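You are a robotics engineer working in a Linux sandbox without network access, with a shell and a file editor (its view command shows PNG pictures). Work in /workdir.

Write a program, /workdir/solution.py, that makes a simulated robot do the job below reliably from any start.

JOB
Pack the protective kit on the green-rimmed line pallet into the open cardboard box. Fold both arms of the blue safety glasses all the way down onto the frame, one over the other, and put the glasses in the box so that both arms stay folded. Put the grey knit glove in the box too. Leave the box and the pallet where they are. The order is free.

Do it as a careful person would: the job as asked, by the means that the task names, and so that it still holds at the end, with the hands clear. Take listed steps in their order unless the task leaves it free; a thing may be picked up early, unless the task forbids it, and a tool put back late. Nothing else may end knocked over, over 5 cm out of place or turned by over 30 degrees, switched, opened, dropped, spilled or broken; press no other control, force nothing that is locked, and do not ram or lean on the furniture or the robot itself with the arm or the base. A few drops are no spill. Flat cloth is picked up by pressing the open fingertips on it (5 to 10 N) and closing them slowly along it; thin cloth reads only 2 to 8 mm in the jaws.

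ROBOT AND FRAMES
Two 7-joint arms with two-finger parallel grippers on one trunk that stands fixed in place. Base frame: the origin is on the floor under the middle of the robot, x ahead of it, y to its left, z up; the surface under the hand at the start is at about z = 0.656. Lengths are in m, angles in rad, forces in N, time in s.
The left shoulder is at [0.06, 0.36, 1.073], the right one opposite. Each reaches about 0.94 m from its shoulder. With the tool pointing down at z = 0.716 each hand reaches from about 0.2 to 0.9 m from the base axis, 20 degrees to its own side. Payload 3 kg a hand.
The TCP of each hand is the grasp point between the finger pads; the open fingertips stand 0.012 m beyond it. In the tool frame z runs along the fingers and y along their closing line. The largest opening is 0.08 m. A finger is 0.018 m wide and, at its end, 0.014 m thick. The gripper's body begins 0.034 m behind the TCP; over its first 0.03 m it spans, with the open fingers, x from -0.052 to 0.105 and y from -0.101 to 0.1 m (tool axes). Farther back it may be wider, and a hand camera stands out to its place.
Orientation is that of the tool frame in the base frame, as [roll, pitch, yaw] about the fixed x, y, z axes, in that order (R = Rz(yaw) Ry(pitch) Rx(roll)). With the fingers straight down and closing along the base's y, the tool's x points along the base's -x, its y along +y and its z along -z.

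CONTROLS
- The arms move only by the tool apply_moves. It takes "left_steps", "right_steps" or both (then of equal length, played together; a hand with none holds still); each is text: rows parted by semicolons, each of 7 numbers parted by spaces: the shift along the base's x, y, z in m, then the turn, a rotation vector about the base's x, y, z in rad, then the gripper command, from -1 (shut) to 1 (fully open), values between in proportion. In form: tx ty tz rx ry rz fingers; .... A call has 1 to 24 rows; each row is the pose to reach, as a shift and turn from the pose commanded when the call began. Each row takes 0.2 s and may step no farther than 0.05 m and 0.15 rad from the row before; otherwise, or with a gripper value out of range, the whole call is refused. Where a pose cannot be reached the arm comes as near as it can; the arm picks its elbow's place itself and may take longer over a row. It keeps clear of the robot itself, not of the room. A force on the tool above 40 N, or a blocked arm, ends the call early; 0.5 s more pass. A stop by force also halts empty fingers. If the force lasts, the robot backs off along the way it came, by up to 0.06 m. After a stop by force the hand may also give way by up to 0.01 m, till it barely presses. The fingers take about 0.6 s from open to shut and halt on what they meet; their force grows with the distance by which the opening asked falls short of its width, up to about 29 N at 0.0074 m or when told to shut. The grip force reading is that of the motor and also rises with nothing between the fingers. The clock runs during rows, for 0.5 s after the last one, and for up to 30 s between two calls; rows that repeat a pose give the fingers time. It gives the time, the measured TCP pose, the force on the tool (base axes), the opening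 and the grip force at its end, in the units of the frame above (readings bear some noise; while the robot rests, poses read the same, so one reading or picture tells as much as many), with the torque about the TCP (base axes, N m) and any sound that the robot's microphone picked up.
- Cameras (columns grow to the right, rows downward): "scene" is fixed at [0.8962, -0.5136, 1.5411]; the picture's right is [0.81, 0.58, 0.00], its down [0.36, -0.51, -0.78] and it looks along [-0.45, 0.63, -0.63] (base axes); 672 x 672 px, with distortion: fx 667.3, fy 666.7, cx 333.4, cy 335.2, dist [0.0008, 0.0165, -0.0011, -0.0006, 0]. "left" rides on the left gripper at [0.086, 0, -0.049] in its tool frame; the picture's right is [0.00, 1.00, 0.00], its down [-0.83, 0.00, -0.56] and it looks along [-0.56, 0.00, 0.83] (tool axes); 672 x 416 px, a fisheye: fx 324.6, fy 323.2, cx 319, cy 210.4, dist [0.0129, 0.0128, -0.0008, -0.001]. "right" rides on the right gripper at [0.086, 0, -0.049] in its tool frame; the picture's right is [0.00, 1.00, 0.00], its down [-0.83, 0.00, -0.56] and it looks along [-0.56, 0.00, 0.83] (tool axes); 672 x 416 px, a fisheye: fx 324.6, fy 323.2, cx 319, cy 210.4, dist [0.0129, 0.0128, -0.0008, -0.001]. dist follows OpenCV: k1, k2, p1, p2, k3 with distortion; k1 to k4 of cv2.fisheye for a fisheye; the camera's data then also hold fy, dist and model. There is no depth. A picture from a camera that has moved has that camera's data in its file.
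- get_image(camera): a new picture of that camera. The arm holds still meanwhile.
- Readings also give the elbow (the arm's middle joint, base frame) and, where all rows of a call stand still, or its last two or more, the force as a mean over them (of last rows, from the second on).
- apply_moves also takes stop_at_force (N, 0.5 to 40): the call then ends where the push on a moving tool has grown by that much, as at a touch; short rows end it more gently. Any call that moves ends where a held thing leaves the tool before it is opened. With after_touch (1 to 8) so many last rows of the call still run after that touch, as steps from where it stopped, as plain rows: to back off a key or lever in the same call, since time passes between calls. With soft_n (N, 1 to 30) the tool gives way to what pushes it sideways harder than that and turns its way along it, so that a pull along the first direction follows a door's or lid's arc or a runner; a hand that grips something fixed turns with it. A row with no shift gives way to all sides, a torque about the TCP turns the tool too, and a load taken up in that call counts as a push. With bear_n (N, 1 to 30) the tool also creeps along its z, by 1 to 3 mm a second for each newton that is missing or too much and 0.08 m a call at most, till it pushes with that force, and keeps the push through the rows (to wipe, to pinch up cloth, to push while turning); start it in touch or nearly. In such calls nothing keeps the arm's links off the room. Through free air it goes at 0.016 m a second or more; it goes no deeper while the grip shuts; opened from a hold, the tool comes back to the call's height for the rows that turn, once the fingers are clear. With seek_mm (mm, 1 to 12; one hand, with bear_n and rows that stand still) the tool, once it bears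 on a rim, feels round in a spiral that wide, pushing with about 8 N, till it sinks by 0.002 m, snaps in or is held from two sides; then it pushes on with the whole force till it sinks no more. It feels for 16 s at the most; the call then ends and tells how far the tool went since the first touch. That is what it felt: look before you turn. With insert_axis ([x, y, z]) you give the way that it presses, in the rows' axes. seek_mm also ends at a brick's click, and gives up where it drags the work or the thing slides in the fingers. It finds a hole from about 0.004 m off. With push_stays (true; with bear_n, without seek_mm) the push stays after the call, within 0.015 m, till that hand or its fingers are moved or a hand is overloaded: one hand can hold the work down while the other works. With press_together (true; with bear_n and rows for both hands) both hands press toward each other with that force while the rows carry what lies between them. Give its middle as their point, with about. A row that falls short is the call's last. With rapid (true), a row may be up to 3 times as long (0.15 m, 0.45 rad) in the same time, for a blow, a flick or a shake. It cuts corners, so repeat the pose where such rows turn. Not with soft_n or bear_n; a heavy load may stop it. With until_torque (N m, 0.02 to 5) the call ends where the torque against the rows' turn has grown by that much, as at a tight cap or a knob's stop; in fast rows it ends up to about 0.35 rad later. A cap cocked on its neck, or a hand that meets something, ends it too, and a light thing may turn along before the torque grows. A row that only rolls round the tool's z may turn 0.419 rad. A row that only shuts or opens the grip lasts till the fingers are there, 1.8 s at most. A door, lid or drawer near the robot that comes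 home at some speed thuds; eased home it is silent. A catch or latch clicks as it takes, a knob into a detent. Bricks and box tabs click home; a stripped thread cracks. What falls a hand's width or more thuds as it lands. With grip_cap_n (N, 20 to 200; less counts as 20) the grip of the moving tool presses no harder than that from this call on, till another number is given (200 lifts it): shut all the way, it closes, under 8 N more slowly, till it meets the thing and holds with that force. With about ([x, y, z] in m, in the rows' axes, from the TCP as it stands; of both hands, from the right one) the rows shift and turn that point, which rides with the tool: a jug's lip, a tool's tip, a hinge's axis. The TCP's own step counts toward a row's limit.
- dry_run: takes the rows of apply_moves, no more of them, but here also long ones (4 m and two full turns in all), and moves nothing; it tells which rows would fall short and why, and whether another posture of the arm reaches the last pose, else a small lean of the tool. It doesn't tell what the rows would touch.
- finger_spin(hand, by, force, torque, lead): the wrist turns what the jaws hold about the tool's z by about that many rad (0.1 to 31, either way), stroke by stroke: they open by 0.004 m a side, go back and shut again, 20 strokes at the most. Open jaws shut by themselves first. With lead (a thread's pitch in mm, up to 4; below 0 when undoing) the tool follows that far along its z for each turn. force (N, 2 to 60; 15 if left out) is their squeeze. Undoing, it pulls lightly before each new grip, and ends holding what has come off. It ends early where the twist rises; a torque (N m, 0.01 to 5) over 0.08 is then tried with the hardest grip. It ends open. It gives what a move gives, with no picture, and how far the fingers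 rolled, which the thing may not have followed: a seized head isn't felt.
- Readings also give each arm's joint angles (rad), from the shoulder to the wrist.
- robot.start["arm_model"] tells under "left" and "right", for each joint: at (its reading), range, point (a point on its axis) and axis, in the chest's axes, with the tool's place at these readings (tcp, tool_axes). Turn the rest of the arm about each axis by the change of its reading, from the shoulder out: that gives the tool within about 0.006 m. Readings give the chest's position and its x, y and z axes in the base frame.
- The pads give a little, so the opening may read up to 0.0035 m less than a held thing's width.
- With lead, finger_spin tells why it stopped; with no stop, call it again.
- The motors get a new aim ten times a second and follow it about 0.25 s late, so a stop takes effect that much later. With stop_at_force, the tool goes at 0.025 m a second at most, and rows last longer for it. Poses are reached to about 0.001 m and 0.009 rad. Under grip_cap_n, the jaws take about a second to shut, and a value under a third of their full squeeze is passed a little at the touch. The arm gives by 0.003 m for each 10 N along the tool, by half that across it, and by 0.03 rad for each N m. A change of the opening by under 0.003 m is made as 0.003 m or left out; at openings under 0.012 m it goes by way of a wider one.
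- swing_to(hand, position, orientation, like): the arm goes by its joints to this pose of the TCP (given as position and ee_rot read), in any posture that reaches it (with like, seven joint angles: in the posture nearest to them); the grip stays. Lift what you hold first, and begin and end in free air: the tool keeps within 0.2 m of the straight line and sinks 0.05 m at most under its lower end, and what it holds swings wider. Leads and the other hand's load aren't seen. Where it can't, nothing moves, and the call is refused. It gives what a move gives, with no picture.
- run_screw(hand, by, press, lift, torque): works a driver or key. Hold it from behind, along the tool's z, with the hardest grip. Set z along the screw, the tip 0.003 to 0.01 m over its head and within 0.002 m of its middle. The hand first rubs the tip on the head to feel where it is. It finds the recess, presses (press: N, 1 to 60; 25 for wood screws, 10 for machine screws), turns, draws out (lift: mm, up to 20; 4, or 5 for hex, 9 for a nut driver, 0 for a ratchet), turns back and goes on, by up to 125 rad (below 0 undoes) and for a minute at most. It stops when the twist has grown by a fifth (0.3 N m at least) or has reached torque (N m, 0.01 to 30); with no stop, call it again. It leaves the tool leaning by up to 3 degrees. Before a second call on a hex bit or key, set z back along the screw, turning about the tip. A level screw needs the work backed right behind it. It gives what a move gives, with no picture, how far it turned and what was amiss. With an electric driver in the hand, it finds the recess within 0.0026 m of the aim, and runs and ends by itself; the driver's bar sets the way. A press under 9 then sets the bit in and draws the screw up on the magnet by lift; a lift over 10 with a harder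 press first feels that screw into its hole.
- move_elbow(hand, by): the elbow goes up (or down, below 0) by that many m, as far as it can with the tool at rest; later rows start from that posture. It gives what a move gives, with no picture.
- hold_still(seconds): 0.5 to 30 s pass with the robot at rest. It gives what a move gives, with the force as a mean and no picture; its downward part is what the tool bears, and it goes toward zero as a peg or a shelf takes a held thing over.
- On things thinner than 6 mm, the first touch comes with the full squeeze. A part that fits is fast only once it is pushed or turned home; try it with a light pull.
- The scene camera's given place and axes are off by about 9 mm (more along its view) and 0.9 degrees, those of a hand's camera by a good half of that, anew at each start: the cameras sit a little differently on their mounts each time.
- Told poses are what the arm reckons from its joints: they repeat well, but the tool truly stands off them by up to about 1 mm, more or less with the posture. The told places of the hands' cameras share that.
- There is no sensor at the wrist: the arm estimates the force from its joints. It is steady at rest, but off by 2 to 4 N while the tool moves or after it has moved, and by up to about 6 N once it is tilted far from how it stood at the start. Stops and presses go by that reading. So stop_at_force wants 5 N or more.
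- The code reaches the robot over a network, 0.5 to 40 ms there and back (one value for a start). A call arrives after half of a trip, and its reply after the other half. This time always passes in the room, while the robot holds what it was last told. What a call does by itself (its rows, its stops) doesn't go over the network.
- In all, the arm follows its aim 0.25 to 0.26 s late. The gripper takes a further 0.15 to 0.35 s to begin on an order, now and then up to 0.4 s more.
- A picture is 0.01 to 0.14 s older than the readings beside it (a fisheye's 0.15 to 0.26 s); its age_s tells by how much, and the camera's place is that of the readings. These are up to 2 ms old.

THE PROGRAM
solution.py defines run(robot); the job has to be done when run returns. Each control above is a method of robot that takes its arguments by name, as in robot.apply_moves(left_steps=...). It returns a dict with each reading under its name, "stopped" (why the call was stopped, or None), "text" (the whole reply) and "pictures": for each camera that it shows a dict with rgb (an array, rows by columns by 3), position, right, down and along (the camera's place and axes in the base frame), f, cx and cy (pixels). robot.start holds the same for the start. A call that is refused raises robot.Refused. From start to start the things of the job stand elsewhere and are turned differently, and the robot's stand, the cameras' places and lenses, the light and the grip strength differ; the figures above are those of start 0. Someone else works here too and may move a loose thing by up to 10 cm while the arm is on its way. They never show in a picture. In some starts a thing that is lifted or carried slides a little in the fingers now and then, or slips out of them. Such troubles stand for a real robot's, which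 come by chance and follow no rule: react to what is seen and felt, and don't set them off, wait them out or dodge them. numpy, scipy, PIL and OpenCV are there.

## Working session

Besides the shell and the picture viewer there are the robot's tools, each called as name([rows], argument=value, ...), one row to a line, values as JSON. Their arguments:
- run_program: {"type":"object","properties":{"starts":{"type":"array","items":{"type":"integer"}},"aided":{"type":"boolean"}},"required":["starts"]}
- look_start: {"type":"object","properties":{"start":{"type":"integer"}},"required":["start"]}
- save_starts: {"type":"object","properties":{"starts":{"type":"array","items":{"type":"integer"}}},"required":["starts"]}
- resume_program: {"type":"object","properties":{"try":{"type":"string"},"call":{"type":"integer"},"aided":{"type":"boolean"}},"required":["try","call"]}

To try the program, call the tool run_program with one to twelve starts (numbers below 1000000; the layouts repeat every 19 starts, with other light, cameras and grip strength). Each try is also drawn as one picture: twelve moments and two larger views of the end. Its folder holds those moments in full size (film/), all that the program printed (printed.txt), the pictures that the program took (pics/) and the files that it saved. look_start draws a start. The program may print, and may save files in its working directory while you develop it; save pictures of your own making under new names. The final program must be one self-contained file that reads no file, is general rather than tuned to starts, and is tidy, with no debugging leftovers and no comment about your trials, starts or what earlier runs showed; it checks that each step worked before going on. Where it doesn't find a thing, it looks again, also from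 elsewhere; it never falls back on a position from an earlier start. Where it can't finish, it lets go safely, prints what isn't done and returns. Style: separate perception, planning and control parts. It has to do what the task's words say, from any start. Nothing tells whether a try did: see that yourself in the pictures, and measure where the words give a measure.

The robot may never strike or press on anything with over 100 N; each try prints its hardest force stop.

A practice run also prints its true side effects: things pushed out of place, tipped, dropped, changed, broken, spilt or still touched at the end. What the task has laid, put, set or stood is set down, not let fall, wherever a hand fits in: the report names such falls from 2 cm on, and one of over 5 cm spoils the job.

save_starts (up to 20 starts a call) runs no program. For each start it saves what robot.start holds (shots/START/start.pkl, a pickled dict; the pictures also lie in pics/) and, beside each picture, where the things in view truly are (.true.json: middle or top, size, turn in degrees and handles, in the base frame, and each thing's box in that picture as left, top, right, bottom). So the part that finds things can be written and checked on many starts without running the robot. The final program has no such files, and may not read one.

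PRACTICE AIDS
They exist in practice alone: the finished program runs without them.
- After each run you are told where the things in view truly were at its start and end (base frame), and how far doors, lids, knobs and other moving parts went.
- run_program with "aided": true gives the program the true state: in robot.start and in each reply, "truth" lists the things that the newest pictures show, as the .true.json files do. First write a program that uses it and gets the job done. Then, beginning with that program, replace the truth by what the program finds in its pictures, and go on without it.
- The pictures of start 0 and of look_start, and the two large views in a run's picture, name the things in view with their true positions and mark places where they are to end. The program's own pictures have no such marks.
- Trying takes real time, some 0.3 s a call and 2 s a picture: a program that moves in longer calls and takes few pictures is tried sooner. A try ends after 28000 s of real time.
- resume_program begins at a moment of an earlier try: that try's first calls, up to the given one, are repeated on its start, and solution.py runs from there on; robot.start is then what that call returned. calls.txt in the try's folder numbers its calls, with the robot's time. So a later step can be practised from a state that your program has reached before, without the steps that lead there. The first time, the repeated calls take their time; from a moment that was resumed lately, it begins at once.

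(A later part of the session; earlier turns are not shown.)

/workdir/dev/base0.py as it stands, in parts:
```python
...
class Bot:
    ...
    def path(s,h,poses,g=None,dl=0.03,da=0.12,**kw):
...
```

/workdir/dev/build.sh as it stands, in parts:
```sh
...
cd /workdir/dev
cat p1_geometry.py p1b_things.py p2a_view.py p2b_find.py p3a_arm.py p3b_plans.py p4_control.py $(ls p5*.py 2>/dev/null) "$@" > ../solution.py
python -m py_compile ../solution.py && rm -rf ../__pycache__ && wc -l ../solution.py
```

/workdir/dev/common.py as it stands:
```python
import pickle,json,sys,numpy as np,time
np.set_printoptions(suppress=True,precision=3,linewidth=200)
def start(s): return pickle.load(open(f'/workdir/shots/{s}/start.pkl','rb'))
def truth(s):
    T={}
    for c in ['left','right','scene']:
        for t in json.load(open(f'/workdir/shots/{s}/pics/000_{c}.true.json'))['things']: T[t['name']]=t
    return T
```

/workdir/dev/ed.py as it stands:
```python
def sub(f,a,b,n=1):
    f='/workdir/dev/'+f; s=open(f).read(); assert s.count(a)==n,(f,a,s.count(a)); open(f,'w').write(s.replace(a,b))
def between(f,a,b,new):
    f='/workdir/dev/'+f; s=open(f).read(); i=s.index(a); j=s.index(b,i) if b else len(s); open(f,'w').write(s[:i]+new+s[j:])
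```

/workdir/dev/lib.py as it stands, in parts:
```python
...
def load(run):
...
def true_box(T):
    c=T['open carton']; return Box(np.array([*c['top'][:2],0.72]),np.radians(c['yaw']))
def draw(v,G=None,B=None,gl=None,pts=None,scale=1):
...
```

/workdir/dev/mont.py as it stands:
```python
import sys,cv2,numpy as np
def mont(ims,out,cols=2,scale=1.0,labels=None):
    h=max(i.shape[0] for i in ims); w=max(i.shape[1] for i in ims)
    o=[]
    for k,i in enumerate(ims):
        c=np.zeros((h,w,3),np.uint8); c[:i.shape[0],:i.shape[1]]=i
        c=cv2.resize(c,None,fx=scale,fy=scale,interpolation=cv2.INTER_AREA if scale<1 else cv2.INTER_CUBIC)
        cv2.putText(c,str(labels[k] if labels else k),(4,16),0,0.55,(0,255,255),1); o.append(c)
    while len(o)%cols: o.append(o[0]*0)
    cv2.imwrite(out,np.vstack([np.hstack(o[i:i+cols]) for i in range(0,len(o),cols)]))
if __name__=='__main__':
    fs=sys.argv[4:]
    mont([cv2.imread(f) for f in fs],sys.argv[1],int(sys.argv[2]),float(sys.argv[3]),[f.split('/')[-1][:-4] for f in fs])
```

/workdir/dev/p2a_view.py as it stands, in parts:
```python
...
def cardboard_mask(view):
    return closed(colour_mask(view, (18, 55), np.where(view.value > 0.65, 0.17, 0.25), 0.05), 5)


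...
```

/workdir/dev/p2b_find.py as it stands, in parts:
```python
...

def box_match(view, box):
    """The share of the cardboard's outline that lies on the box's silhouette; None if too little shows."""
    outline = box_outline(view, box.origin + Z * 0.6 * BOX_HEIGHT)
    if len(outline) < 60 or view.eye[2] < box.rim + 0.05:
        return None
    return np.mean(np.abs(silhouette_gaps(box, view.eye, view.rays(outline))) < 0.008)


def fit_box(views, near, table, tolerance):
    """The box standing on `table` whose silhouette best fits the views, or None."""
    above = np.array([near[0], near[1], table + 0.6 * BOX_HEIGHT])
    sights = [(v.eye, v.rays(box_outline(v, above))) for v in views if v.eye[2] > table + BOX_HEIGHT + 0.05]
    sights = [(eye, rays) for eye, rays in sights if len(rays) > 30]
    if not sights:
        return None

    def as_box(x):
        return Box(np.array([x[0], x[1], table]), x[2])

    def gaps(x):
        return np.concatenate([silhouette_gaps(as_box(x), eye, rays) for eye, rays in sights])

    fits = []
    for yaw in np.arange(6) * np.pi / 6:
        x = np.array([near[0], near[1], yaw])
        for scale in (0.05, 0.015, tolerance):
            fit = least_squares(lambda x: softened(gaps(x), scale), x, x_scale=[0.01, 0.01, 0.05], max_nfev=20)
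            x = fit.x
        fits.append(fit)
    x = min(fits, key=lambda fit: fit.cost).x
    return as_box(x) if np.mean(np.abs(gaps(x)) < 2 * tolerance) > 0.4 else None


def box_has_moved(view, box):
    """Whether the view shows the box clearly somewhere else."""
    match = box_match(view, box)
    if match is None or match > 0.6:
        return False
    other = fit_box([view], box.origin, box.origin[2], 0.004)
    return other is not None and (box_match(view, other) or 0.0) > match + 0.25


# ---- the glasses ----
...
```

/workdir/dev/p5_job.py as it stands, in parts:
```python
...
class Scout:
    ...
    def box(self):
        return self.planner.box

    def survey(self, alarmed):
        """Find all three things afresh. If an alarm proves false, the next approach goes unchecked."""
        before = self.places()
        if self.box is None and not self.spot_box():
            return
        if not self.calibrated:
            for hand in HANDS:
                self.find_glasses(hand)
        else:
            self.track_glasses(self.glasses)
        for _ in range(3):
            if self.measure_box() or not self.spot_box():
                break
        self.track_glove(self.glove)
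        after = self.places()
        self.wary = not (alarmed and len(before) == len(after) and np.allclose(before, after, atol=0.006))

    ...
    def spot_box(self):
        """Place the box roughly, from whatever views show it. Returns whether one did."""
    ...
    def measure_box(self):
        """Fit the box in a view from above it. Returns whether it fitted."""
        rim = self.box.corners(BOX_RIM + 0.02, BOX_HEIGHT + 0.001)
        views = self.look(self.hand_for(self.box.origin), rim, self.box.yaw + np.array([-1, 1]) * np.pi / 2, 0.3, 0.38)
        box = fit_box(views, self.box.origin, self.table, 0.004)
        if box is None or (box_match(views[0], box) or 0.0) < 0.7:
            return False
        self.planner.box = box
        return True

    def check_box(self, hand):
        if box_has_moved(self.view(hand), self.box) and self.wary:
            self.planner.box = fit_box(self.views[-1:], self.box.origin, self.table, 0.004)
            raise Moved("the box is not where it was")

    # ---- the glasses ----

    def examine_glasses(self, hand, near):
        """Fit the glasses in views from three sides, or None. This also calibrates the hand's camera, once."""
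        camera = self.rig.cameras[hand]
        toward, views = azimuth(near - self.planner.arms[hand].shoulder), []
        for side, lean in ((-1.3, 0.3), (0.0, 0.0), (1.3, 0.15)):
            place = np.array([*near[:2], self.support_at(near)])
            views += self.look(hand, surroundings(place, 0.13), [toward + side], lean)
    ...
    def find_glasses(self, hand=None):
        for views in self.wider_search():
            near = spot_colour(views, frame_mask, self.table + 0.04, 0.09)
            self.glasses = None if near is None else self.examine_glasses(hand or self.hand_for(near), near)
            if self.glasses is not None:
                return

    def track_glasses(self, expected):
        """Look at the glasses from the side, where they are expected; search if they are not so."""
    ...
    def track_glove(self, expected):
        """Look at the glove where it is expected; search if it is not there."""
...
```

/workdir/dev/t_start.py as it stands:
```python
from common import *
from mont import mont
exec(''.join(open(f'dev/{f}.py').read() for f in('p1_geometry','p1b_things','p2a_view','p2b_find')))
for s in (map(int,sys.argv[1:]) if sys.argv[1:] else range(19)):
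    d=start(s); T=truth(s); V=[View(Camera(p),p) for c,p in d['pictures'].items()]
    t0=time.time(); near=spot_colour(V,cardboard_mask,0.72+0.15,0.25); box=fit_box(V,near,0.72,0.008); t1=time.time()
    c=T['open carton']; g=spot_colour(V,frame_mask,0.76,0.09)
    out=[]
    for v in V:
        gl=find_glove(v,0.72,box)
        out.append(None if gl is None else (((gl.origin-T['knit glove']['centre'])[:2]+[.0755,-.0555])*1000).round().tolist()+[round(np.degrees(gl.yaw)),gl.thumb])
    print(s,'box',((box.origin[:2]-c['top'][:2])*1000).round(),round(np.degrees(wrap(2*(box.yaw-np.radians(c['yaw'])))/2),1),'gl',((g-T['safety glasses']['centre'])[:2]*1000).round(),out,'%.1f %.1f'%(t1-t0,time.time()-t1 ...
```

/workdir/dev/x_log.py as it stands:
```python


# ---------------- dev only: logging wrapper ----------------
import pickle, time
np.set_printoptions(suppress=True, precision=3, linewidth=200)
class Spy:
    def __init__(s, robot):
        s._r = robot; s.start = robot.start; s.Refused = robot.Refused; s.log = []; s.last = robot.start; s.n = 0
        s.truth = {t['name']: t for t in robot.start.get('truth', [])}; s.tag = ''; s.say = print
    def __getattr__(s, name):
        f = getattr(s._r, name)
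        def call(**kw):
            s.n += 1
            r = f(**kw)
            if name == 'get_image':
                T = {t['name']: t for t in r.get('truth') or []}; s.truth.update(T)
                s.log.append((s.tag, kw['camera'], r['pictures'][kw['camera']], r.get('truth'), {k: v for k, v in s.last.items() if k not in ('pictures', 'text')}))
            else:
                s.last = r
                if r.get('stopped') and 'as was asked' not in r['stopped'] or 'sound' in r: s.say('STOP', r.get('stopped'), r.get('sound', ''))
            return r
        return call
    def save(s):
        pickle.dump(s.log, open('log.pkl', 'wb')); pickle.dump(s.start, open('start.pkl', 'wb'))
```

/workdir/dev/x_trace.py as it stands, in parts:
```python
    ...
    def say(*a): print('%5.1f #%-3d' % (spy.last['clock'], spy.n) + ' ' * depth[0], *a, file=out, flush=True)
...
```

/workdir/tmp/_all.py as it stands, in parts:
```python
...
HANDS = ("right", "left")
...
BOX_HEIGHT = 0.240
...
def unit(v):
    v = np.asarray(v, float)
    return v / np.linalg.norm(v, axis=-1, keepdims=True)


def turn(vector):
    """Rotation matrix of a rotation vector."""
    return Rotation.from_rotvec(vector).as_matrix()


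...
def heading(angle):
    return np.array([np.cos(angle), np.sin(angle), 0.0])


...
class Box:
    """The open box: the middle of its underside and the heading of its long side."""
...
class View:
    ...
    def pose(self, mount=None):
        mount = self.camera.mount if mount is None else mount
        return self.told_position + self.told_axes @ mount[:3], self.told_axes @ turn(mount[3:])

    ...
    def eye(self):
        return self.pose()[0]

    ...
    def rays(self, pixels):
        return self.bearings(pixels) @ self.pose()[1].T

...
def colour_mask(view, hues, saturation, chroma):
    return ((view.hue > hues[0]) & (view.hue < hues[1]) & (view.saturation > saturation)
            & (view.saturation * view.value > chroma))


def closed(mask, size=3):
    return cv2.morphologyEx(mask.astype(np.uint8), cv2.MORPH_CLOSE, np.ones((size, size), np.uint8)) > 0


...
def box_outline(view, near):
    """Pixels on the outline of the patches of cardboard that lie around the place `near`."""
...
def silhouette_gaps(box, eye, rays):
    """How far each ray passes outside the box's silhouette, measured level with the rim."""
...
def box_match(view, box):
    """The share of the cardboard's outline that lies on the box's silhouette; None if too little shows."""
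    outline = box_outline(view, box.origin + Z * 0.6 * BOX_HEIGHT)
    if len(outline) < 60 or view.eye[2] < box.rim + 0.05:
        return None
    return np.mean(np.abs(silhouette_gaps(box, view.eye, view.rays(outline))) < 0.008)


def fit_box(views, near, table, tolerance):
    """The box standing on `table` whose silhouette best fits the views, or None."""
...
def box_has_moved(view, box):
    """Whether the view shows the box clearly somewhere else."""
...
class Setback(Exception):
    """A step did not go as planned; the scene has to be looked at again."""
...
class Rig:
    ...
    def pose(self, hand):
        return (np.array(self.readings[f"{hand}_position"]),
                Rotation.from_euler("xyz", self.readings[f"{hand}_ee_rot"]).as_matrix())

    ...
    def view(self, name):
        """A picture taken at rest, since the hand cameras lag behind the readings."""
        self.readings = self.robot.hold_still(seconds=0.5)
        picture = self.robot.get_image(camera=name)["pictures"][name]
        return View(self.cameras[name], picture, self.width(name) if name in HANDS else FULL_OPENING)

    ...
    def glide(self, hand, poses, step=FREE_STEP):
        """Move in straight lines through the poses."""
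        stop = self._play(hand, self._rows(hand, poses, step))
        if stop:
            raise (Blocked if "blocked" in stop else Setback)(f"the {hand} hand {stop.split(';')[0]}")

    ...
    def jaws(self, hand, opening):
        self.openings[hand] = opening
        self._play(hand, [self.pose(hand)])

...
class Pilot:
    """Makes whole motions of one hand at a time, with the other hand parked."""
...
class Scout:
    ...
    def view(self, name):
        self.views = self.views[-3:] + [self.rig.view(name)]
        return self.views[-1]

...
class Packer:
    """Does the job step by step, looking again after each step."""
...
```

```bash
cd /workdir/dev; cat > t_y.py <<'E'
from lib import *
import lib, os
def m1(view,t=.125):
    return closed(colour_mask(view, (15, 55), np.maximum(0.17, t*60/np.maximum(view.hue,1)), 0.05), 5)
def m2(view,t=.125):
    m=colour_mask(view, (15, 55), np.maximum(0.17, t*60/np.maximum(view.hue,1)), 0.05)
    return closed(cv2.medianBlur(m.astype(np.uint8),3), 5)
var={'old':lib.cardboard_mask,'m1':m1,'m2':m2,'m2.14':lambda v:m2(v,.14),'m2.16':lambda v:m2(v,.16)}
R={k:dict(err=[],match=[],low=[],al=0) for k in var}
for run in sorted(glob.glob('/workdir/runs/01[34]_*')):
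    S,C,V=load(os.path.basename(run)); B=None
    for v in V:
        if 'open carton' in v.T: B=true_box(v.T)
        if B is None or v.name=='scene' or not v.camera.mount.any(): continue
        for k,f in var.items():
            lib.cardboard_mask=f
            if v.tag=='measure_box':
                o=fit_box([v],B.origin+.02,.72,.004)
                R[k]['err'].append(1000*np.linalg.norm(o.origin-B.origin)); R[k]['match'].append(box_match(v,o))
            else:
                m=box_match(v,B)
                if m is not None:
                    R[k]['low'].append(m)
                    if m<.6: R[k]['al']+=box_has_moved(v,B)
for k,r in R.items(): print(k,'err',np.sort(r['err'])[[len(r['err'])//2,-3,-2,-1]].round(1),'match',np.sort(r['match'])[:5].round(2),'others',len(r['low']),np.sort(r['low'])[:8].round(2),np.mean(np.array(r['low'])<.85).round(3),'alarms',r['al'])
E
python t_y.py
```

```text
Traceback (most recent call last):
  File "/workdir/dev/t_y.py", line 19, in <module>
    R[k]['err'].append(1000*np.linalg.norm(o.origin-B.origin)); R[k]['match'].append(box_match(v,o))
                                           ^^^^^^^^
AttributeError: 'NoneType' object has no attribute 'origin'
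```

```bash
cd /workdir/dev; sed -i 's/o=fit_box(\[v\],B.origin+.02,.72,.004)/o=fit_box([v],B.origin+.02,.72,.004) or Box(B.origin+.05,0)/; s/append(box_match(v,o))/append(box_match(v,o) or 0)/' t_y.py; python t_y.py
```

```text
old err [ 1.6 12.6 16.7 86.6] match [0.09 0.46 0.5  0.57 0.58] others 261 [0.2  0.21 0.24 0.25 0.26 0.27 0.35 0.38] 0.287 alarms 0
m1 err [1.4 2.7 3.2 4.6] match [0.81 0.93 0.94 0.94 0.94] others 263 [0.25 0.25 0.26 0.26 0.26 0.3  0.31 0.38] 0.228 alarms 0
m2 err [1.3 2.7 3.2 4.7] match [0.94 0.95 0.96 0.97 0.98] others 262 [0.23 0.24 0.24 0.25 0.27 0.28 0.29 0.29] 0.237 alarms 0
m2.14 err [1.4 2.7 3.4 5.1] match [0.94 0.96 0.96 0.97 0.98] others 262 [0.19 0.24 0.25 0.25 0.27 0.29 0.3  0.31] 0.24 alarms 0
m2.16 err [1.5 2.8 3.9 5.6] match [0.94 0.95 0.96 0.96 0.98] others 261 [0.17 0.24 0.25 0.25 0.26 0.26 0.3  0.34] 0.245 alarms 1
```

```bash
cd /workdir/dev; python - <<'E'
from ed import *
between('p2a_view.py','def cardboard_mask(view):','def ray_offsets','''def cardboard_mask(view):
    """Brown with enough yellow in it to tell it from the conveyor's pale rail."""
    brown = colour_mask(view, (15, 55), 0.17, 0.05) & (view.saturation * view.hue > 7.5)
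    return closed(cv2.medianBlur(brown.astype(np.uint8), 3), 5)


''')
E
cat > t_y.py <<'E'
from lib import *
import os
L=[]
for run in sorted(glob.glob('/workdir/runs/01[34]_*')):
    S,C,V=load(os.path.basename(run)); B=None
    for i,v in enumerate(V):
        if 'open carton' in v.T: B=true_box(v.T)
        if B is None or v.name=='scene' or not v.camera.mount.any() or v.tag not in('carry','check_glasses','check_glove'): continue
        m=box_match(v,B)
        if m is not None and m<.6:
            im=draw(v,B=B)
            for p in box_outline(v,B.origin+Z*.14): cv2.circle(im,tuple(int(a) for a in p),1,(0,255,0),-1)
            L.append((m,run[-8:],i,im))
L.sort(key=lambda a:a[0]); print([(round(a[0],2),a[1],a[2]) for a in L])
mont([a[3] for a in L[:6]],'/workdir/tmp/a.png',2)
E
python t_y.py; python t_start.py 2>&1 | tail -22
```

```text
[(np.float64(0.23), '_start14', 16), (np.float64(0.24), '_start23', 16), (np.float64(0.24), '3_start4', 19), (np.float64(0.25), '3_start7', 16), (np.float64(0.27), '_start18', 16), (np.float64(0.28), '_start13', 19), (np.float64(0.29), '_start16', 33), (np.float64(0.29), '3_start0', 16), (np.float64(0.46), '_start30', 9), (np.float64(0.54), '_start16', 42), (np.float64(0.55), '_start14', 25), (np.float64(0.55), '_start23', 20), (np.float64(0.56), '_start31', 36), (np.float64(0.56), '_start17', 28), (np.float64(0.56), '_start43', 29), (np.float64(0.57), '_start18', 26), (np.float64(0.57), '_start29', 35), (np.float64(0.6), '3_start4', 29)]
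Traceback (most recent call last):
  File "/workdir/dev/t_start.py", line 3, in <module>
    exec(''.join(open(f'dev/{f}.py').read() for f in('p1_geometry','p1b_things','p2a_view','p2b_find')))
         ~~~~~~~^^^^^^^^^^^^^^^^^^^^^^^^^^^^^^^^^^^^^^^^^^^^^^^^^^^^^^^^^^^^^^^^^^^^^^^^^^^^^^^^^^^^^^^
  File "/workdir/dev/t_start.py", line 3, in <genexpr>
    exec(''.join(open(f'dev/{f}.py').read() for f in('p1_geometry','p1b_things','p2a_view','p2b_find')))
                 ~~~~^^^^^^^^^^^^^^^
FileNotFoundError: [Errno 2] No such file or directory: 'dev/p1_geometry.py'
```

View /workdir/tmp/a.png

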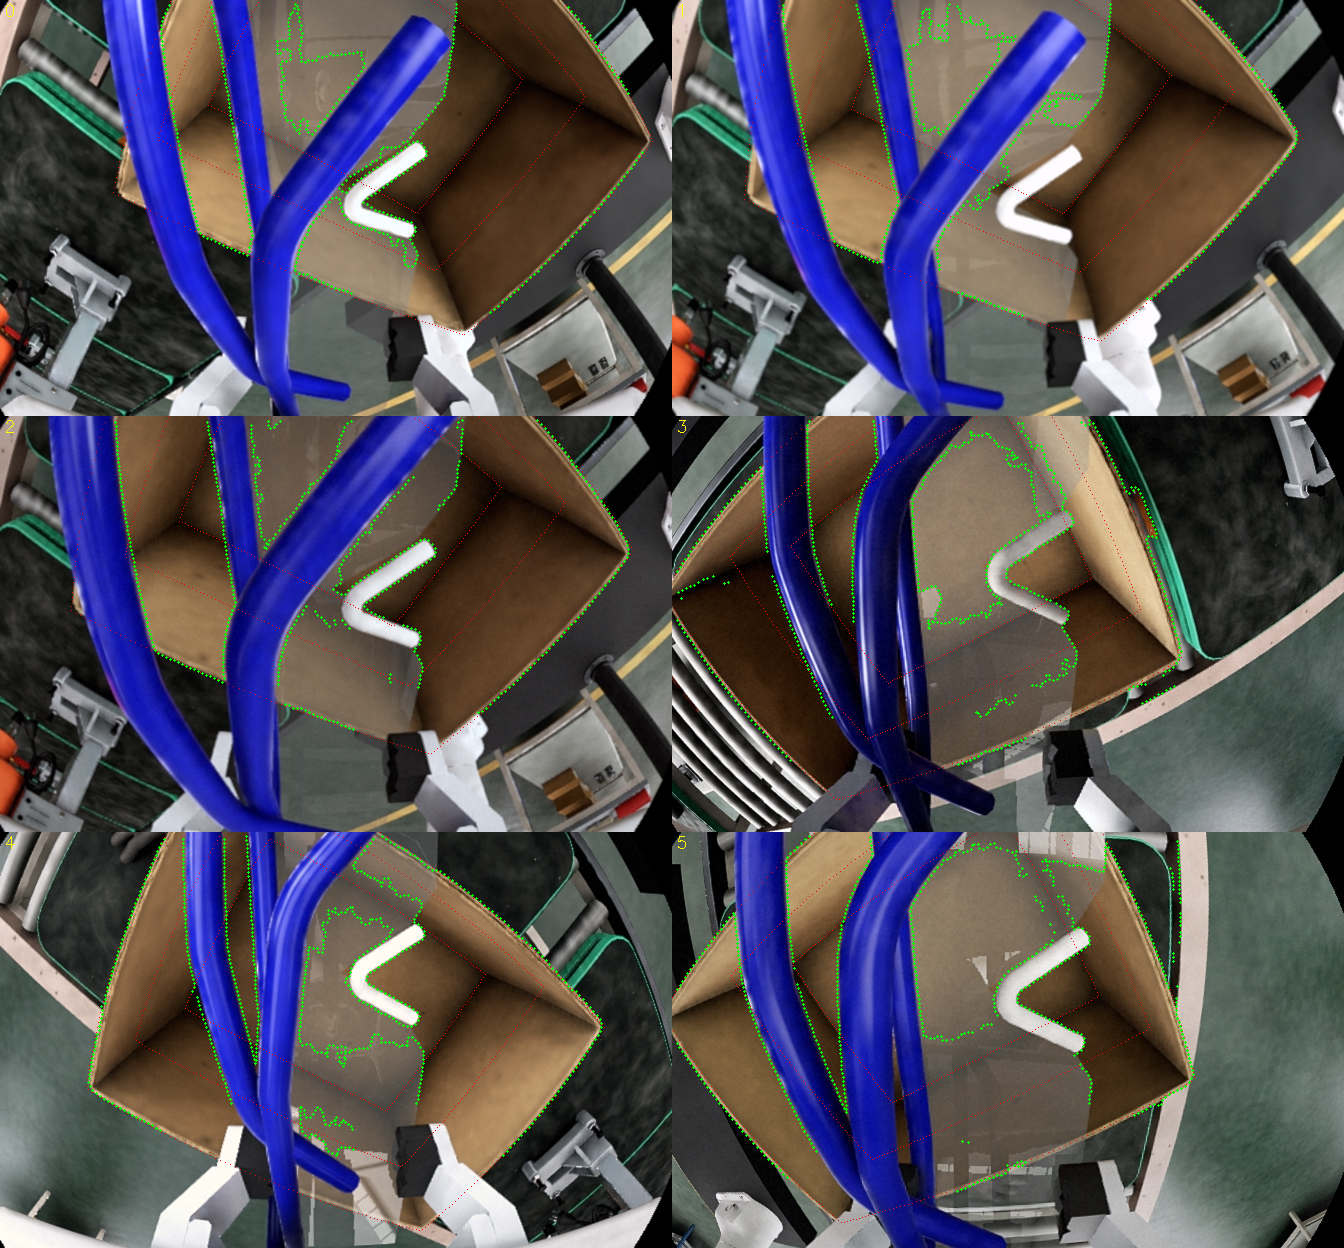

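```bash
cd /workdir/dev; cat > t_y.py <<'E'
from lib import *
import os
def out(v,B):
    o=box_outline(v,B.origin+Z*.14)
    if len(o)<60 or v.eye[2]<B.rim+.05: return None
    return np.mean(silhouette_gaps(B,v.eye,v.rays(o))>.015)
A,M=[],[]; rng=np.random.default_rng(0)
for run in sorted(glob.glob('/workdir/runs/01[34]_*')):
    S,C,V=load(os.path.basename(run)); B=None
    for i,v in enumerate(V):
        if 'open carton' in v.T: B=true_box(v.T)
        if B is None or v.name=='scene' or not v.camera.mount.any() or v.tag not in('carry','check_glasses','check_glove'): continue
        m=out(v,B)
        if m is not None:
            A.append((round(m,2),run[-8:],i)); M.append([v.tag=='carry']+[out(v,Box(B.origin+heading(rng.uniform(0,7))*d,B.yaw)) or 0 for d in(.03,.06)])
A.sort(); print(len(A),[(float(a),b,c) for a,b,c in A[-10:]]); M=np.array(M)
for k in(0,1):
    for t in(.1,.15,.2,.3): print('carry' if k else 'check',t,(M[M[:,0]==k][:,1:]>t).mean(axis=0).round(2))
E
python t_y.py; cd ..; python dev/t_start.py 2>&1 | tail -22 | cut -c1-150
```

```text
106 [(0.09, '_start14', 23), (0.12, '_start16', 14), (0.12, '_start23', 11), (0.16, '_start31', 13), (0.17, '3_start4', 8), (0.18, '3_start8', 8), (0.19, '_start43', 8), (0.22, '3_start4', 11), (0.32, '3_start4', 14), (0.53, '_start30', 9)]
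check 0.1 [0.43 0.8 ]
check 0.15 [0.31 0.76]
check 0.2 [0.21 0.73]
check 0.3 [0.09 0.57]
carry 0.1 [0.84 0.87]
carry 0.15 [0.58 0.81]
carry 0.2 [0.52 0.71]
carry 0.3 [0.29 0.55]
0 box [1. 6.] -0.8 gl [-19.   5.] [[-1.0, 4.0, -38, 1], [-3.0, -4.0, -38, 1], [-3.0, 3.0, -38, 1]] 0.4 0.5
1 box [-2.  2.] 0.2 gl [-6. 26.] [[-6.0, 11.0, -40, 1], [2.0, -1.0, -40, 1], [-4.0, -8.0, -39, 1]] 0.4 0.6
2 box [1. 9.] -1.8 gl [10. -7.] [[-2.0, 20.0, -42, 1], [1.0, 2.0, -38, 1], [-4.0, -2.0, -41, 1]] 0.4 0.5
3 box [-5. -2.] 0.7 gl [-2. 13.] [[-3.0, -1.0, -43, 1], [-7.0, -8.0, -39, 1], None] 0.4 0.4
4 box [-10.  -3.] -0.5 gl [15. 36.] [[-17.0, 1.0, -39, 1], [-3.0, -5.0, -38, 1], [-10.0, -10.0, -40, 1]] 0.3 0.5
5 box [-3. -5.] 0.6 gl [  7. -16.] [[-13.0, 21.0, -40, 1], [-2.0, -17.0, -37, 1], None] 0.4 0.4
6 box [-2. -4.] -0.9 gl [ -5. -17.] [[11.0, -2.0, -42, 1], [4.0, -1.0, -37, 1], None] 0.4 0.4
7 box [ 1. -2.] -0.6 gl [ 30. -66.] [None, [-2.0, -1.0, -38, 1], None] 0.4 0.3
8 box [ 3. -2.] -0.3 gl [ -3. -15.] [[-3.0, -1.0, -40, 1], [-3.0, 4.0, -35, 1], [3.0, -1.0, -41, 1]] 0.4 0.6
9 box [ 9. -9.] -0.1 gl [ 20. -18.] [[21.0, -5.0, -40, 1], None, [3.0, -9.0, -41, 1]] 0.4 0.6
10 box [-6.  4.] 0.4 gl [17. -5.] [[-27.0, 2.0, -39, 1], [7.0, 1.0, -38, 1], [-3.0, 2.0, -39, 1]] 0.4 0.5
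11 box [-3.  7.] 0.1 gl [-3. 29.] [[-13.0, 4.0, -38, 1], [-3.0, 5.0, -38, 1], None] 0.4 0.4
12 box [-3.  4.] -0.2 gl [18.  8.] [[-1.0, 12.0, -42, 1], [-1.0, -7.0, -38, 1], [-1.0, -2.0, -41, 1]] 0.4 0.5
13 box [-5. -1.] 0.8 gl [-12.   8.] [[9.0, -13.0, -42, 1], [-7.0, -2.0, -38, 1], [-8.0, -3.0, -39, 1]] 0.4 0.5
14 box [ 7. -9.] 1.1 gl [  5. -27.] [[5.0, -16.0, -40, 1], [5.0, -3.0, -36, 1], [0.0, -12.0, -41, 1]] 0.4 0.5
15 box [ 2. -2.] -0.2 gl [ -3. -28.] [[-10.0, 46.0, -41, 1], [2.0, -7.0, -39, 1], None] 0.4 0.4
16 box [2. 5.] -0.8 gl [17. 36.] [[-3.0, 8.0, -39, 1], [-2.0, 9.0, -38, 1], [2.0, -1.0, -41, 1]] 0.3 0.5
17 box [-2. -8.] 0.1 gl [32.  6.] [[-2.0, -18.0, -40, 1], [5.0, -3.0, -39, 1], [-3.0, -11.0, -40, 1]] 0.3 0.5
18 box [-6.  4.] 0.4 gl [ 27. -25.] [[-9.0, 2.0, -37, 1], [9.0, -11.0, -38, 1], None] 0.3 0.5
```

```bash
cd /workdir/dev; python - <<'E'
from ed import *
between('p2b_find.py','def box_match(view, box):','def fit_box','''def outline_gaps(view, box):
    """How far the points of the cardboard's outline lie outside the box's silhouette; NaN if too little shows."""
    outline = box_outline(view, box.origin + Z * 0.6 * BOX_HEIGHT)
    if len(outline) < 60 or view.eye[2] < box.rim + 0.05:
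        return np.array([np.nan])
    return silhouette_gaps(box, view.eye, view.rays(outline))


def box_match(view, box):
    """The share of the cardboard's outline that lies on the box's silhouette."""
    return np.mean(np.abs(outline_gaps(view, box)) < 0.008)


''')
between('p2b_find.py','def box_has_moved(view, box):','# ---- the glasses','''def box_has_moved(view, box):
    """Whether cardboard shows outside the box's silhouette, and a box elsewhere fits clearly better."""
    if np.mean(outline_gaps(view, box) > 0.015) < 0.15:
        return False
    other = fit_box([view], box.origin, box.origin[2], 0.004)
    return other is not None and box_match(view, other) > box_match(view, box) + 0.25


''')
sub('p5_job.py','(box_match(views[0], box) or 0.0) < 0.7','box_match(views[0], box) < 0.7')
sub('p5_job.py','''            self.planner.box = fit_box(self.views[-1:], self.box.origin, self.table, 0.004)
''','')
sub('p5_job.py','''        if not self.calibrated:
            for hand in HANDS:
                self.find_glasses(hand)
        else:
            self.track_glasses(self.glasses)
        for _ in range(3):
            if self.measure_box() or not self.spot_box():
                break
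        self.track_glove(self.glove)
''','''        uncalibrated = [] if self.calibrated else HANDS
        for hand in uncalibrated:
            self.find_glasses(hand)
        for _ in range(3):
            if self.measure_box() or not self.spot_box():
                break
        if not uncalibrated:
            self.track_glasses(self.glasses)
        self.track_glove(self.glove)
''')
E
cat > t_y.py <<'E'
from lib import *
import os
n=0;al=[];M=[]; rng=np.random.default_rng(0)
for run in sorted(glob.glob('/workdir/runs/01[34]_*')):
    S,C,V=load(os.path.basename(run)); B=None
    for i,v in enumerate(V):
        if 'open carton' in v.T: B=true_box(v.T)
        if B is None or v.name=='scene' or not v.camera.mount.any() or v.tag not in('carry','check_glasses','check_glove'): continue
        n+=1
        if box_has_moved(v,B): al.append((run[-8:],i))
        if v.tag=='carry': M.append(box_has_moved(v,Box(B.origin+heading(rng.uniform(0,7))*.06,B.yaw)))
print(n,al,np.mean(M))
E
python t_y.py
```

```text
195 [] 0.6363636363636364
```

```bash
cd /workdir/dev; cat > x_drop.py <<'E'


# ---------------- dev only: deliberate drops, to practise the recovery ----------------
DROP_KIND, DROPS, STOP_WHEN_ODD = Glasses, 3, True
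_check_grip = Pilot.check_grip
_drops = []
def check_grip(self, hand, hold):
    _check_grip(self, hand, hold)
    p, R = self.rig.pose(hand)
    if isinstance(hold.thing, DROP_KIND) and p[2] > 1.05 and len(_drops) < DROPS:
        rng = np.random.default_rng(int(abs(self.rig.robot.start['right_position'][0]) * 1e4) + len(_drops))
        far = unit((hold.thing.base - hold.point) * (X + Y))
        pitch, roll = rng.uniform(0, 0.6), rng.uniform(-0.35, 0.35)
        _drops.append(1)
        self.rig.glide(hand, [(p, turn(np.cross(Z, far) * pitch) @ turn(far * roll) @ R)])
        self.rig.jaws(hand, 0.07)
        self.rig.glide(hand, [(p, R)])
        self.rig.robot.say('DROP pitch %.2f roll %.2f' % (pitch, roll))
        raise Setback('dropped on purpose')
Pilot.check_grip = check_grip
_glasses_step = Packer.glasses_step
def glasses_step(self):
    g = self.scout.glasses
    if STOP_WHEN_ODD and _drops and (g is None or not g.lens_down or len(_drops) == DROPS):
        self.scout.glove = None
        return False
    self.presses_due = [0, 0]
    return _glasses_step(self)
Packer.glasses_step = glasses_step
E
cat build.sh; ./build.sh x_log.py x_drop.py x_trace.py
```

```text
#!/bin/bash
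# usage: build.sh [extra dev files...]; with none, the final program
cd /workdir/dev
cat p1_geometry.py p1b_things.py p2a_view.py p2b_find.py p3a_arm.py p3b_plans.py p4_control.py $(ls p5*.py 2>/dev/null) "$@" > ../solution.py
python -m py_compile ../solution.py && rm -rf ../__pycache__ && wc -l ../solution.py
1936 ../solution.py
```

run_program(starts=[19,20,26,27,32,33,35,37], aided=true)

```text
start 19: the program ran to its end; ended at 205 s after 137 calls; force stops 0; side effects: glasses on the floor; glasses was dropped, not set down; picture: runs/015_start19/film.png
truly, at the start (base frame, m): glasses left arm middle [0.454, -0.209, 0.82], turned to 0.0 degrees (shut 0.0, open 88.0); glasses right arm middle [0.487, -0.069, 0.82], turned to 0.0 degrees (shut 0.0, open 88.0); safety glasses middle [0.485, -0.143, 0.74], turned 73.0 degrees; open carton top [0.538, 0.222, 0.726], turned 91.0 degrees; knit glove middle [0.688, -0.103, 0.733]; open cardboard box middle [0.541, 0.224, 0.84], turned 91.0 degrees
truly, at the end (base frame, m): glasses left arm middle [0.281, 0.187, 0.023], turned to 74.5 degrees (shut 0.0, open 88.0); safety glasses middle [0.242, 0.174, 0.019], turned 129.0 degrees; open carton top [0.538, 0.222, 0.726], turned 91.0 degrees; knit glove middle [0.688, -0.103, 0.733]; open cardboard box middle [0.541, 0.224, 0.84], turned 91.0 degrees
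truly, parts that move: glasses left arm turns from 0 (shut) to 88 (open) degrees: 0 at the start, 0 to 88 on the way, 74.5 at the end; glasses right arm turns from 0 (shut) to 88 (open) degrees: 0 at the start, 0 to 88 on the way, 85.7 at the end; first pallet turntable turns from 0 (shut) to 360 (open) degrees: 0 at the start, 0 to 0 on the way, 0 at the end; conveyor roller turns from 0 (shut) to 360 (open) degrees: 0 at the start, 0 to 0 on the way, 0 at the end; conveyor roller turns from 0 (shut) to 360 (open) degrees: 0 at the start, 0 to 0.1 on the way, 0.1 at the end; conveyor roller turns from 0 (shut) to 360 (open) degrees: 0 at the start, 0 to 0.1 on the way, 0.1 at the end; conveyor roller turns from 0 (shut) to 360 (open) degrees: 0 at the start, 0 to 0.1 on the way, 0.1 at the end; conveyor roller turns from 0 (shut) to 360 (open) degrees: 0 at the start, 0 to 0 on the way, 0 at the end
Looking again: dropped on purpose.
Not done: the glasses are not seen to be folded; the glasses are not seen in the box; the glove is not seen in the box.

start 20: the program ran to its end; ended at 262 s after 167 calls; force stops 0; side effects: glasses on the floor; glasses was dropped, not set down; picture: runs/015_start20/film.png
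truly, at the start (base frame, m): glasses left arm middle [0.467, -0.288, 0.82], turned to 0.0 degrees (shut 0.0, open 88.0); glasses right arm middle [0.534, -0.161, 0.82], turned to 0.0 degrees (shut 0.0, open 88.0); safety glasses middle [0.513, -0.232, 0.74], turned 59.0 degrees; open carton top [0.647, 0.195, 0.726], turned -85.0 degrees; knit glove middle [0.688, -0.153, 0.733]; open cardboard box middle [0.644, 0.193, 0.84], turned -85.0 degrees
truly, at the end (base frame, m): open carton top [0.647, 0.195, 0.726], turned -85.0 degrees; knit glove middle [0.688, -0.153, 0.733]; open cardboard box middle [0.644, 0.193, 0.84], turned -85.0 degrees
truly, parts that move: glasses left arm turns from 0 (shut) to 88 (open) degrees: 0 at the start, 0 to 88 on the way, 87.5 at the end; glasses right arm turns from 0 (shut) to 88 (open) degrees: 0 at the start, 0 to 88.1 on the way, 87.3 at the end; first pallet turntable turns from 0 (shut) to 360 (open) degrees: 0 at the start, 0 to 0 on the way, 0 at the end; conveyor roller turns from 0 (shut) to 360 (open) degrees: 0 at the start, 0 to 0.1 on the way, 0.1 at the end; conveyor roller turns from 0 (shut) to 360 (open) degrees: 0 at the start, 0 to 0.1 on the way, 0.1 at the end; conveyor roller turns from 0 (shut) to 360 (open) degrees: 0 at the start, 0 to 0 on the way, 0 at the end; conveyor roller turns from 0 (shut) to 360 (open) degrees: 0 at the start, 0 to 0 on the way, 0 at the end; conveyor roller turns from 0 (shut) to 360 (open) degrees: 0 at the start, 0 to 0.1 on the way, 0.1 at the end
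Looking again: dropped on purpose.
Looking again: dropped on purpose.
Not done: the glasses are not seen to be folded; the glasses are not seen in the box; the glove is not seen in the box.

start 26: the program ran to its end; ended at 225 s after 148 calls; force stops 0; side effects: glasses on the floor; glasses was dropped, not set down; picture: runs/015_start26/film.png
truly, at the start (base frame, m): glasses left arm middle [0.382, -0.173, 0.82], turned to 0.0 degrees (shut 0.0, open 88.0); glasses right arm middle [0.278, -0.073, 0.82], turned to 0.0 degrees (shut 0.0, open 88.0); safety glasses middle [0.341, -0.113, 0.74], turned 133.0 degrees; open carton top [0.592, 0.152, 0.726], turned -90.0 degrees; knit glove middle [0.688, -0.203, 0.733]; open cardboard box middle [0.589, 0.15, 0.84], turned -90.0 degrees
truly, at the end (base frame, m): safety glasses middle [0.983, -0.522, 0.024], turned -111.0 degrees; open carton top [0.592, 0.152, 0.726], turned -91.0 degrees; knit glove middle [0.688, -0.203, 0.733]; open cardboard box middle [0.589, 0.15, 0.84], turned -91.0 degrees
truly, parts that move: glasses left arm turns from 0 (shut) to 88 (open) degrees: 0 at the start, 0 to 88 on the way, 87.8 at the end; glasses right arm turns from 0 (shut) to 88 (open) degrees: 0 at the start, 0 to 88 on the way, 88 at the end; first pallet turntable turns from 0 (shut) to 360 (open) degrees: 0 at the start, 0 to 0 on the way, -0 at the end; conveyor roller turns from 0 (shut) to 360 (open) degrees: 0 at the start, 0 to 0.4 on the way, 0.4 at the end; conveyor roller turns from 0 (shut) to 360 (open) degrees: 0 at the start, 0 to 0.4 on the way, 0.4 at the end; conveyor roller turns from 0 (shut) to 360 (open) degrees: 0 at the start, 0 to 0.4 on the way, 0.4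 at the end; conveyor roller turns from 0 (shut) to 360 (open) degrees: 0 at the start, 0 to 0 on the way, -0 at the end; conveyor roller turns from 0 (shut) to 360 (open) degrees: 0 at the start, 0 to 0.3 on the way, 0.3 at the end
Looking again: dropped on purpose.
Not done: the glasses are not seen to be folded; the glasses are not seen in the box; the glove is not seen in the box.

start 27: the program ran to its end; ended at 178 s after 110 calls; force stops 0; side effects: glasses was dropped, not set down; safety glasses was let fall 31 cm into its place; picture: runs/015_start27/film.png
truly, at the start (base frame, m): glasses left arm middle [0.601, -0.248, 0.82], turned to 0.0 degrees (shut 0.0, open 88.0); glasses right arm middle [0.458, -0.23, 0.82], turned to 0.0 degrees (shut 0.0, open 88.0); safety glasses middle [0.532, -0.224, 0.74], turned 170.0 degrees; open carton top [0.544, 0.172, 0.726], turned -2.0 degrees; knit glove middle [0.738, -0.203, 0.733]; open cardboard box middle [0.546, 0.169, 0.84], turned -2.0 degrees
truly, at the end (base frame, m): glasses left arm middle [0.596, -0.231, 0.734], turned to 86.8 degrees (shut 0.0, open 88.0); glasses right arm middle [0.621, -0.237, 0.726], turned to 88.0 degrees (shut 0.0, open 88.0); safety glasses middle [0.603, -0.258, 0.744], turned -12.0 degrees; open carton top [0.544, 0.172, 0.726], turned -2.0 degrees; knit glove middle [0.738, -0.203, 0.733]; open cardboard box middle [0.546, 0.169, 0.84], turned -2.0 degrees
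truly, parts that move: glasses left arm turns from 0 (shut) to 88 (open) degrees: 0 at the start, 0 to 88 on the way, 86.8 at the end; glasses right arm turns from 0 (shut) to 88 (open) degrees: 0 at the start, 0 to 88 on the way, 88 at the end; first pallet turntable turns from 0 (shut) to 360 (open) degrees: 0 at the start, 0 to 0 on the way, -0 at the end; conveyor roller turns from 0 (shut) to 360 (open) degrees: 0 at the start, 0 to 0 on the way, 0 at the end; conveyor roller turns from 0 (shut) to 360 (open) degrees: 0 at the start, 0 to 0.1 on the way, 0.1 at the end; conveyor roller turns from 0 (shut) to 360 (open) degrees: 0 at the start, 0 to 0.1 on the way, 0.1 at the end; conveyor roller turns from 0 (shut) to 360 (open) degrees: 0 at the start, 0 to 0.1 on the way, 0.1 at the end; conveyor roller turns from 0 (shut) to 360 (open) degrees: 0 at the start, 0 to 0 on the way, 0 at the end
Looking again: dropped on purpose.
Not done: the glasses are not seen in the box; the glove is not seen in the box.

start 32: the program ran to its end; ended at 236 s after 155 calls; force stops 0; side effects: glasses was dropped, not set down; picture: runs/015_start32/film.png
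truly, at the start (base frame, m): glasses left arm middle [0.459, -0.26, 0.82], turned to 0.0 degrees (shut 0.0, open 88.0); glasses right arm middle [0.507, -0.124, 0.82], turned to 0.0 degrees (shut 0.0, open 88.0); safety glasses middle [0.497, -0.198, 0.74], turned 67.0 degrees; open carton top [0.663, 0.19, 0.726], turned -155.0 degrees; knit glove middle [0.688, -0.153, 0.733]; open cardboard box middle [0.66, 0.192, 0.84], turned -155.0 degrees
truly, at the end (base frame, m): glasses left arm middle [0.067, -0.188, 0.1], turned to 77.5 degrees (shut 0.0, open 88.0); safety glasses middle [0.052, -0.177, 0.066], turned -177.0 degrees; open carton top [0.663, 0.19, 0.726], turned -155.0 degrees; knit glove middle [0.688, -0.153, 0.733]; open cardboard box middle [0.66, 0.192, 0.84], turned -155.0 degrees
truly, parts that move: glasses left arm turns from 0 (shut) to 88 (open) degrees: 0 at the start, 0 to 88 on the way, 77.5 at the end; glasses right arm turns from 0 (shut) to 88 (open) degrees: 0 at the start, 0 to 88 on the way, 79.2 at the end; first pallet turntable turns from 0 (shut) to 360 (open) degrees: 0 at the start, 0 to 0 on the way, 0 at the end; conveyor roller turns from 0 (shut) to 360 (open) degrees: 0 at the start, 0 to 0 on the way, 0 at the end; conveyor roller turns from 0 (shut) to 360 (open) degrees: 0 at the start, 0 to 0.1 on the way, 0.1 at the end; conveyor roller turns from 0 (shut) to 360 (open) degrees: 0 at the start, 0 to 0.1 on the way, 0.1 at the end; conveyor roller turns from 0 (shut) to 360 (open) degrees: 0 at the start, 0 to 0.1 on the way, 0.1 at the end; conveyor roller turns from 0 (shut) to 360 (open) degrees: 0 at the start, 0 to 0 on the way, 0 at the end
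Looking again: dropped on purpose.
Looking again: dropped on purpose.
Not done: the glasses are not seen to be folded; the glasses are not seen in the box; the glove is not seen in the box.

start 33: the program ran to its end; ended at 241 s after 150 calls; force stops 0; side effects: glasses was dropped, not set down; picture: runs/015_start33/film.png
truly, at the start (base frame, m): glasses left arm middle [0.567, -0.255, 0.82], turned to 0.0 degrees (shut 0.0, open 88.0); glasses right arm middle [0.424, -0.269, 0.82], turned to 0.0 degrees (shut 0.0, open 88.0); safety glasses middle [0.495, -0.247, 0.74], turned -177.0 degrees; open carton top [0.482, 0.121, 0.726], turned -168.0 degrees; knit glove middle [0.688, -0.203, 0.733]; open cardboard box middle [0.479, 0.123, 0.84], turned -168.0 degrees
truly, at the end (base frame, m): glasses left arm middle [0.416, -0.445, 0.699], turned to 88.0 degrees (shut 0.0, open 88.0); glasses right arm middle [0.43, -0.464, 0.686], turned to 87.7 degrees (shut 0.0, open 88.0); safety glasses middle [0.408, -0.445, 0.671], turned -72.0 degrees; open carton top [0.482, 0.121, 0.726], turned -168.0 degrees; knit glove middle [0.682, -0.205, 0.733]; open cardboard box middle [0.479, 0.123, 0.84], turned -168.0 degrees
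truly, parts that move: glasses left arm turns from 0 (shut) to 88 (open) degrees: 0 at the start, 0 to 88 on the way, 88 at the end; glasses right arm turns from 0 (shut) to 88 (open) degrees: 0 at the start, 0 to 88 on the way, 87.7 at the end; conveyor roller turns from 0 (shut) to 360 (open) degrees: 0 at the start, 0 to 0.1 on the way, 0.1 at the end; first pallet turntable turns from 0 (shut) to 360 (open) degrees: 0 at the start, 0 to 0 on the way, 0 at the end; conveyor roller turns from 0 (shut) to 360 (open) degrees: 0 at the start, 0 to 0.1 on the way, 0.1 at the end; conveyor roller turns from 0 (shut) to 360 (open) degrees: 0 at the start, -0.1 to 0 on the way, -0.1 at the end; conveyor roller turns from 0 (shut) to 360 (open) degrees: 0 at the start, 0 to 0 on the way, 0 at the end; conveyor roller turns from 0 (shut) to 360 (open) degrees: 0 at the start, 0 to 0.1 on the way, 0.1 at the end
Looking again: dropped on purpose.
Looking again: dropped on purpose.
Not done: the glasses are not seen in the box; the glove is not seen in the box.

start 35: the program ran to its end; ended at 195 s after 124 calls; force stops 0; side effects: glasses was dropped, not set down; picture: runs/015_start35/film.png
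truly, at the start (base frame, m): glasses left arm middle [0.382, -0.093, 0.82], turned to 0.0 degrees (shut 0.0, open 88.0); glasses right arm middle [0.521, -0.054, 0.82], turned to 0.0 degrees (shut 0.0, open 88.0); safety glasses middle [0.455, -0.088, 0.74], turned 13.0 degrees; open carton top [0.507, 0.285, 0.726], turned -1.0 degrees; knit glove middle [0.688, -0.103, 0.733]; open cardboard box middle [0.509, 0.282, 0.84], turned -1.0 degrees
truly, at the end (base frame, m): open carton top [0.507, 0.285, 0.726], turned -1.0 degrees; knit glove middle [0.688, -0.103, 0.733]; open cardboard box middle [0.509, 0.282, 0.84], turned -1.0 degrees
truly, parts that move: glasses left arm turns from 0 (shut) to 88 (open) degrees: 0 at the start, 0 to 88 on the way, 70.7 at the end; glasses right arm turns from 0 (shut) to 88 (open) degrees: 0 at the start, 0 to 88 on the way, 67.6 at the end; first pallet turntable turns from 0 (shut) to 360 (open) degrees: 0 at the start, 0 to 0 on the way, -0 at the end; conveyor roller turns from 0 (shut) to 360 (open) degrees: 0 at the start, 0 to 0 on the way, -0 at the end; conveyor roller turns from 0 (shut) to 360 (open) degrees: 0 at the start, 0 to 0 on the way, -0 at the end; conveyor roller turns from 0 (shut) to 360 (open) degrees: 0 at the start, 0 to 0 on the way, -0 at the end; conveyor roller turns from 0 (shut) to 360 (open) degrees: 0 at the start, 0 to 0 on the way, -0 at the end; conveyor roller turns from 0 (shut) to 360 (open) degrees: 0 at the start, 0 to 0 on the way, -0 at the end
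Looking again: dropped on purpose.
Not done: the glasses are not seen to be folded; the glasses are not seen in the box; the glove is not seen in the box.

start 37: the program ran to its end; ended at 233 s after 140 calls; force stops 0; side effects: glasses was dropped, not set down; safety glasses was let fall 31 cm into its place; picture: runs/015_start37/film.png
truly, at the start (base frame, m): glasses left arm middle [0.468, -0.085, 0.82], turned to 0.0 degrees (shut 0.0, open 88.0); glasses right arm middle [0.342, -0.016, 0.82], turned to 0.0 degrees (shut 0.0, open 88.0); safety glasses middle [0.413, -0.038, 0.74], turned 148.0 degrees; open carton top [0.741, 0.155, 0.726], turned 100.0 degrees; knit glove middle [0.688, -0.203, 0.733]; open cardboard box middle [0.743, 0.158, 0.84], turned 100.0 degrees
truly, at the end (base frame, m): glasses left arm middle [0.558, -0.195, 0.734], turned to 87.9 degrees (shut 0.0, open 88.0); glasses right arm middle [0.58, -0.207, 0.726], turned to 88.0 degrees (shut 0.0, open 88.0); safety glasses middle [0.556, -0.222, 0.744], turned -31.0 degrees; knit glove middle [0.688, -0.203, 0.733]; open cardboard box middle [0.743, 0.158, 0.84], turned 100.0 degrees
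truly, parts that move: glasses left arm turns from 0 (shut) to 88 (open) degrees: 0 at the start, 0 to 88 on the way, 87.9 at the end; glasses right arm turns from 0 (shut) to 88 (open) degrees: 0 at the start, 0 to 88 on the way, 88 at the end; second core drill carriage lock turns from 0 (shut) to 180 (open) degrees: 0 at the start, 0 to 0 on the way, 0 at the end; first pallet turntable turns from 0 (shut) to 360 (open) degrees: 0 at the start, 0 to 0 on the way, -0 at the end; conveyor roller turns from 0 (shut) to 360 (open) degrees: 0 at the start, 0 to 0.1 on the way, 0.1 at the end; conveyor roller turns from 0 (shut) to 360 (open) degrees: 0 at the start, 0 to 0.1 on the way, 0.1 at the end; conveyor roller turns from 0 (shut) to 360 (open) degrees: 0 at the start, 0 to 0.1 on the way, 0.1 at the end; conveyor roller turns from 0 (shut) to 360 (open) degrees: 0 at the start, 0 to 0.1 on the way, 0.1 at the end
Looking again: dropped on purpose.
Looking again: dropped on purpose.
Not done: the glasses are not seen in the box; the glove is not seen in the box.
```

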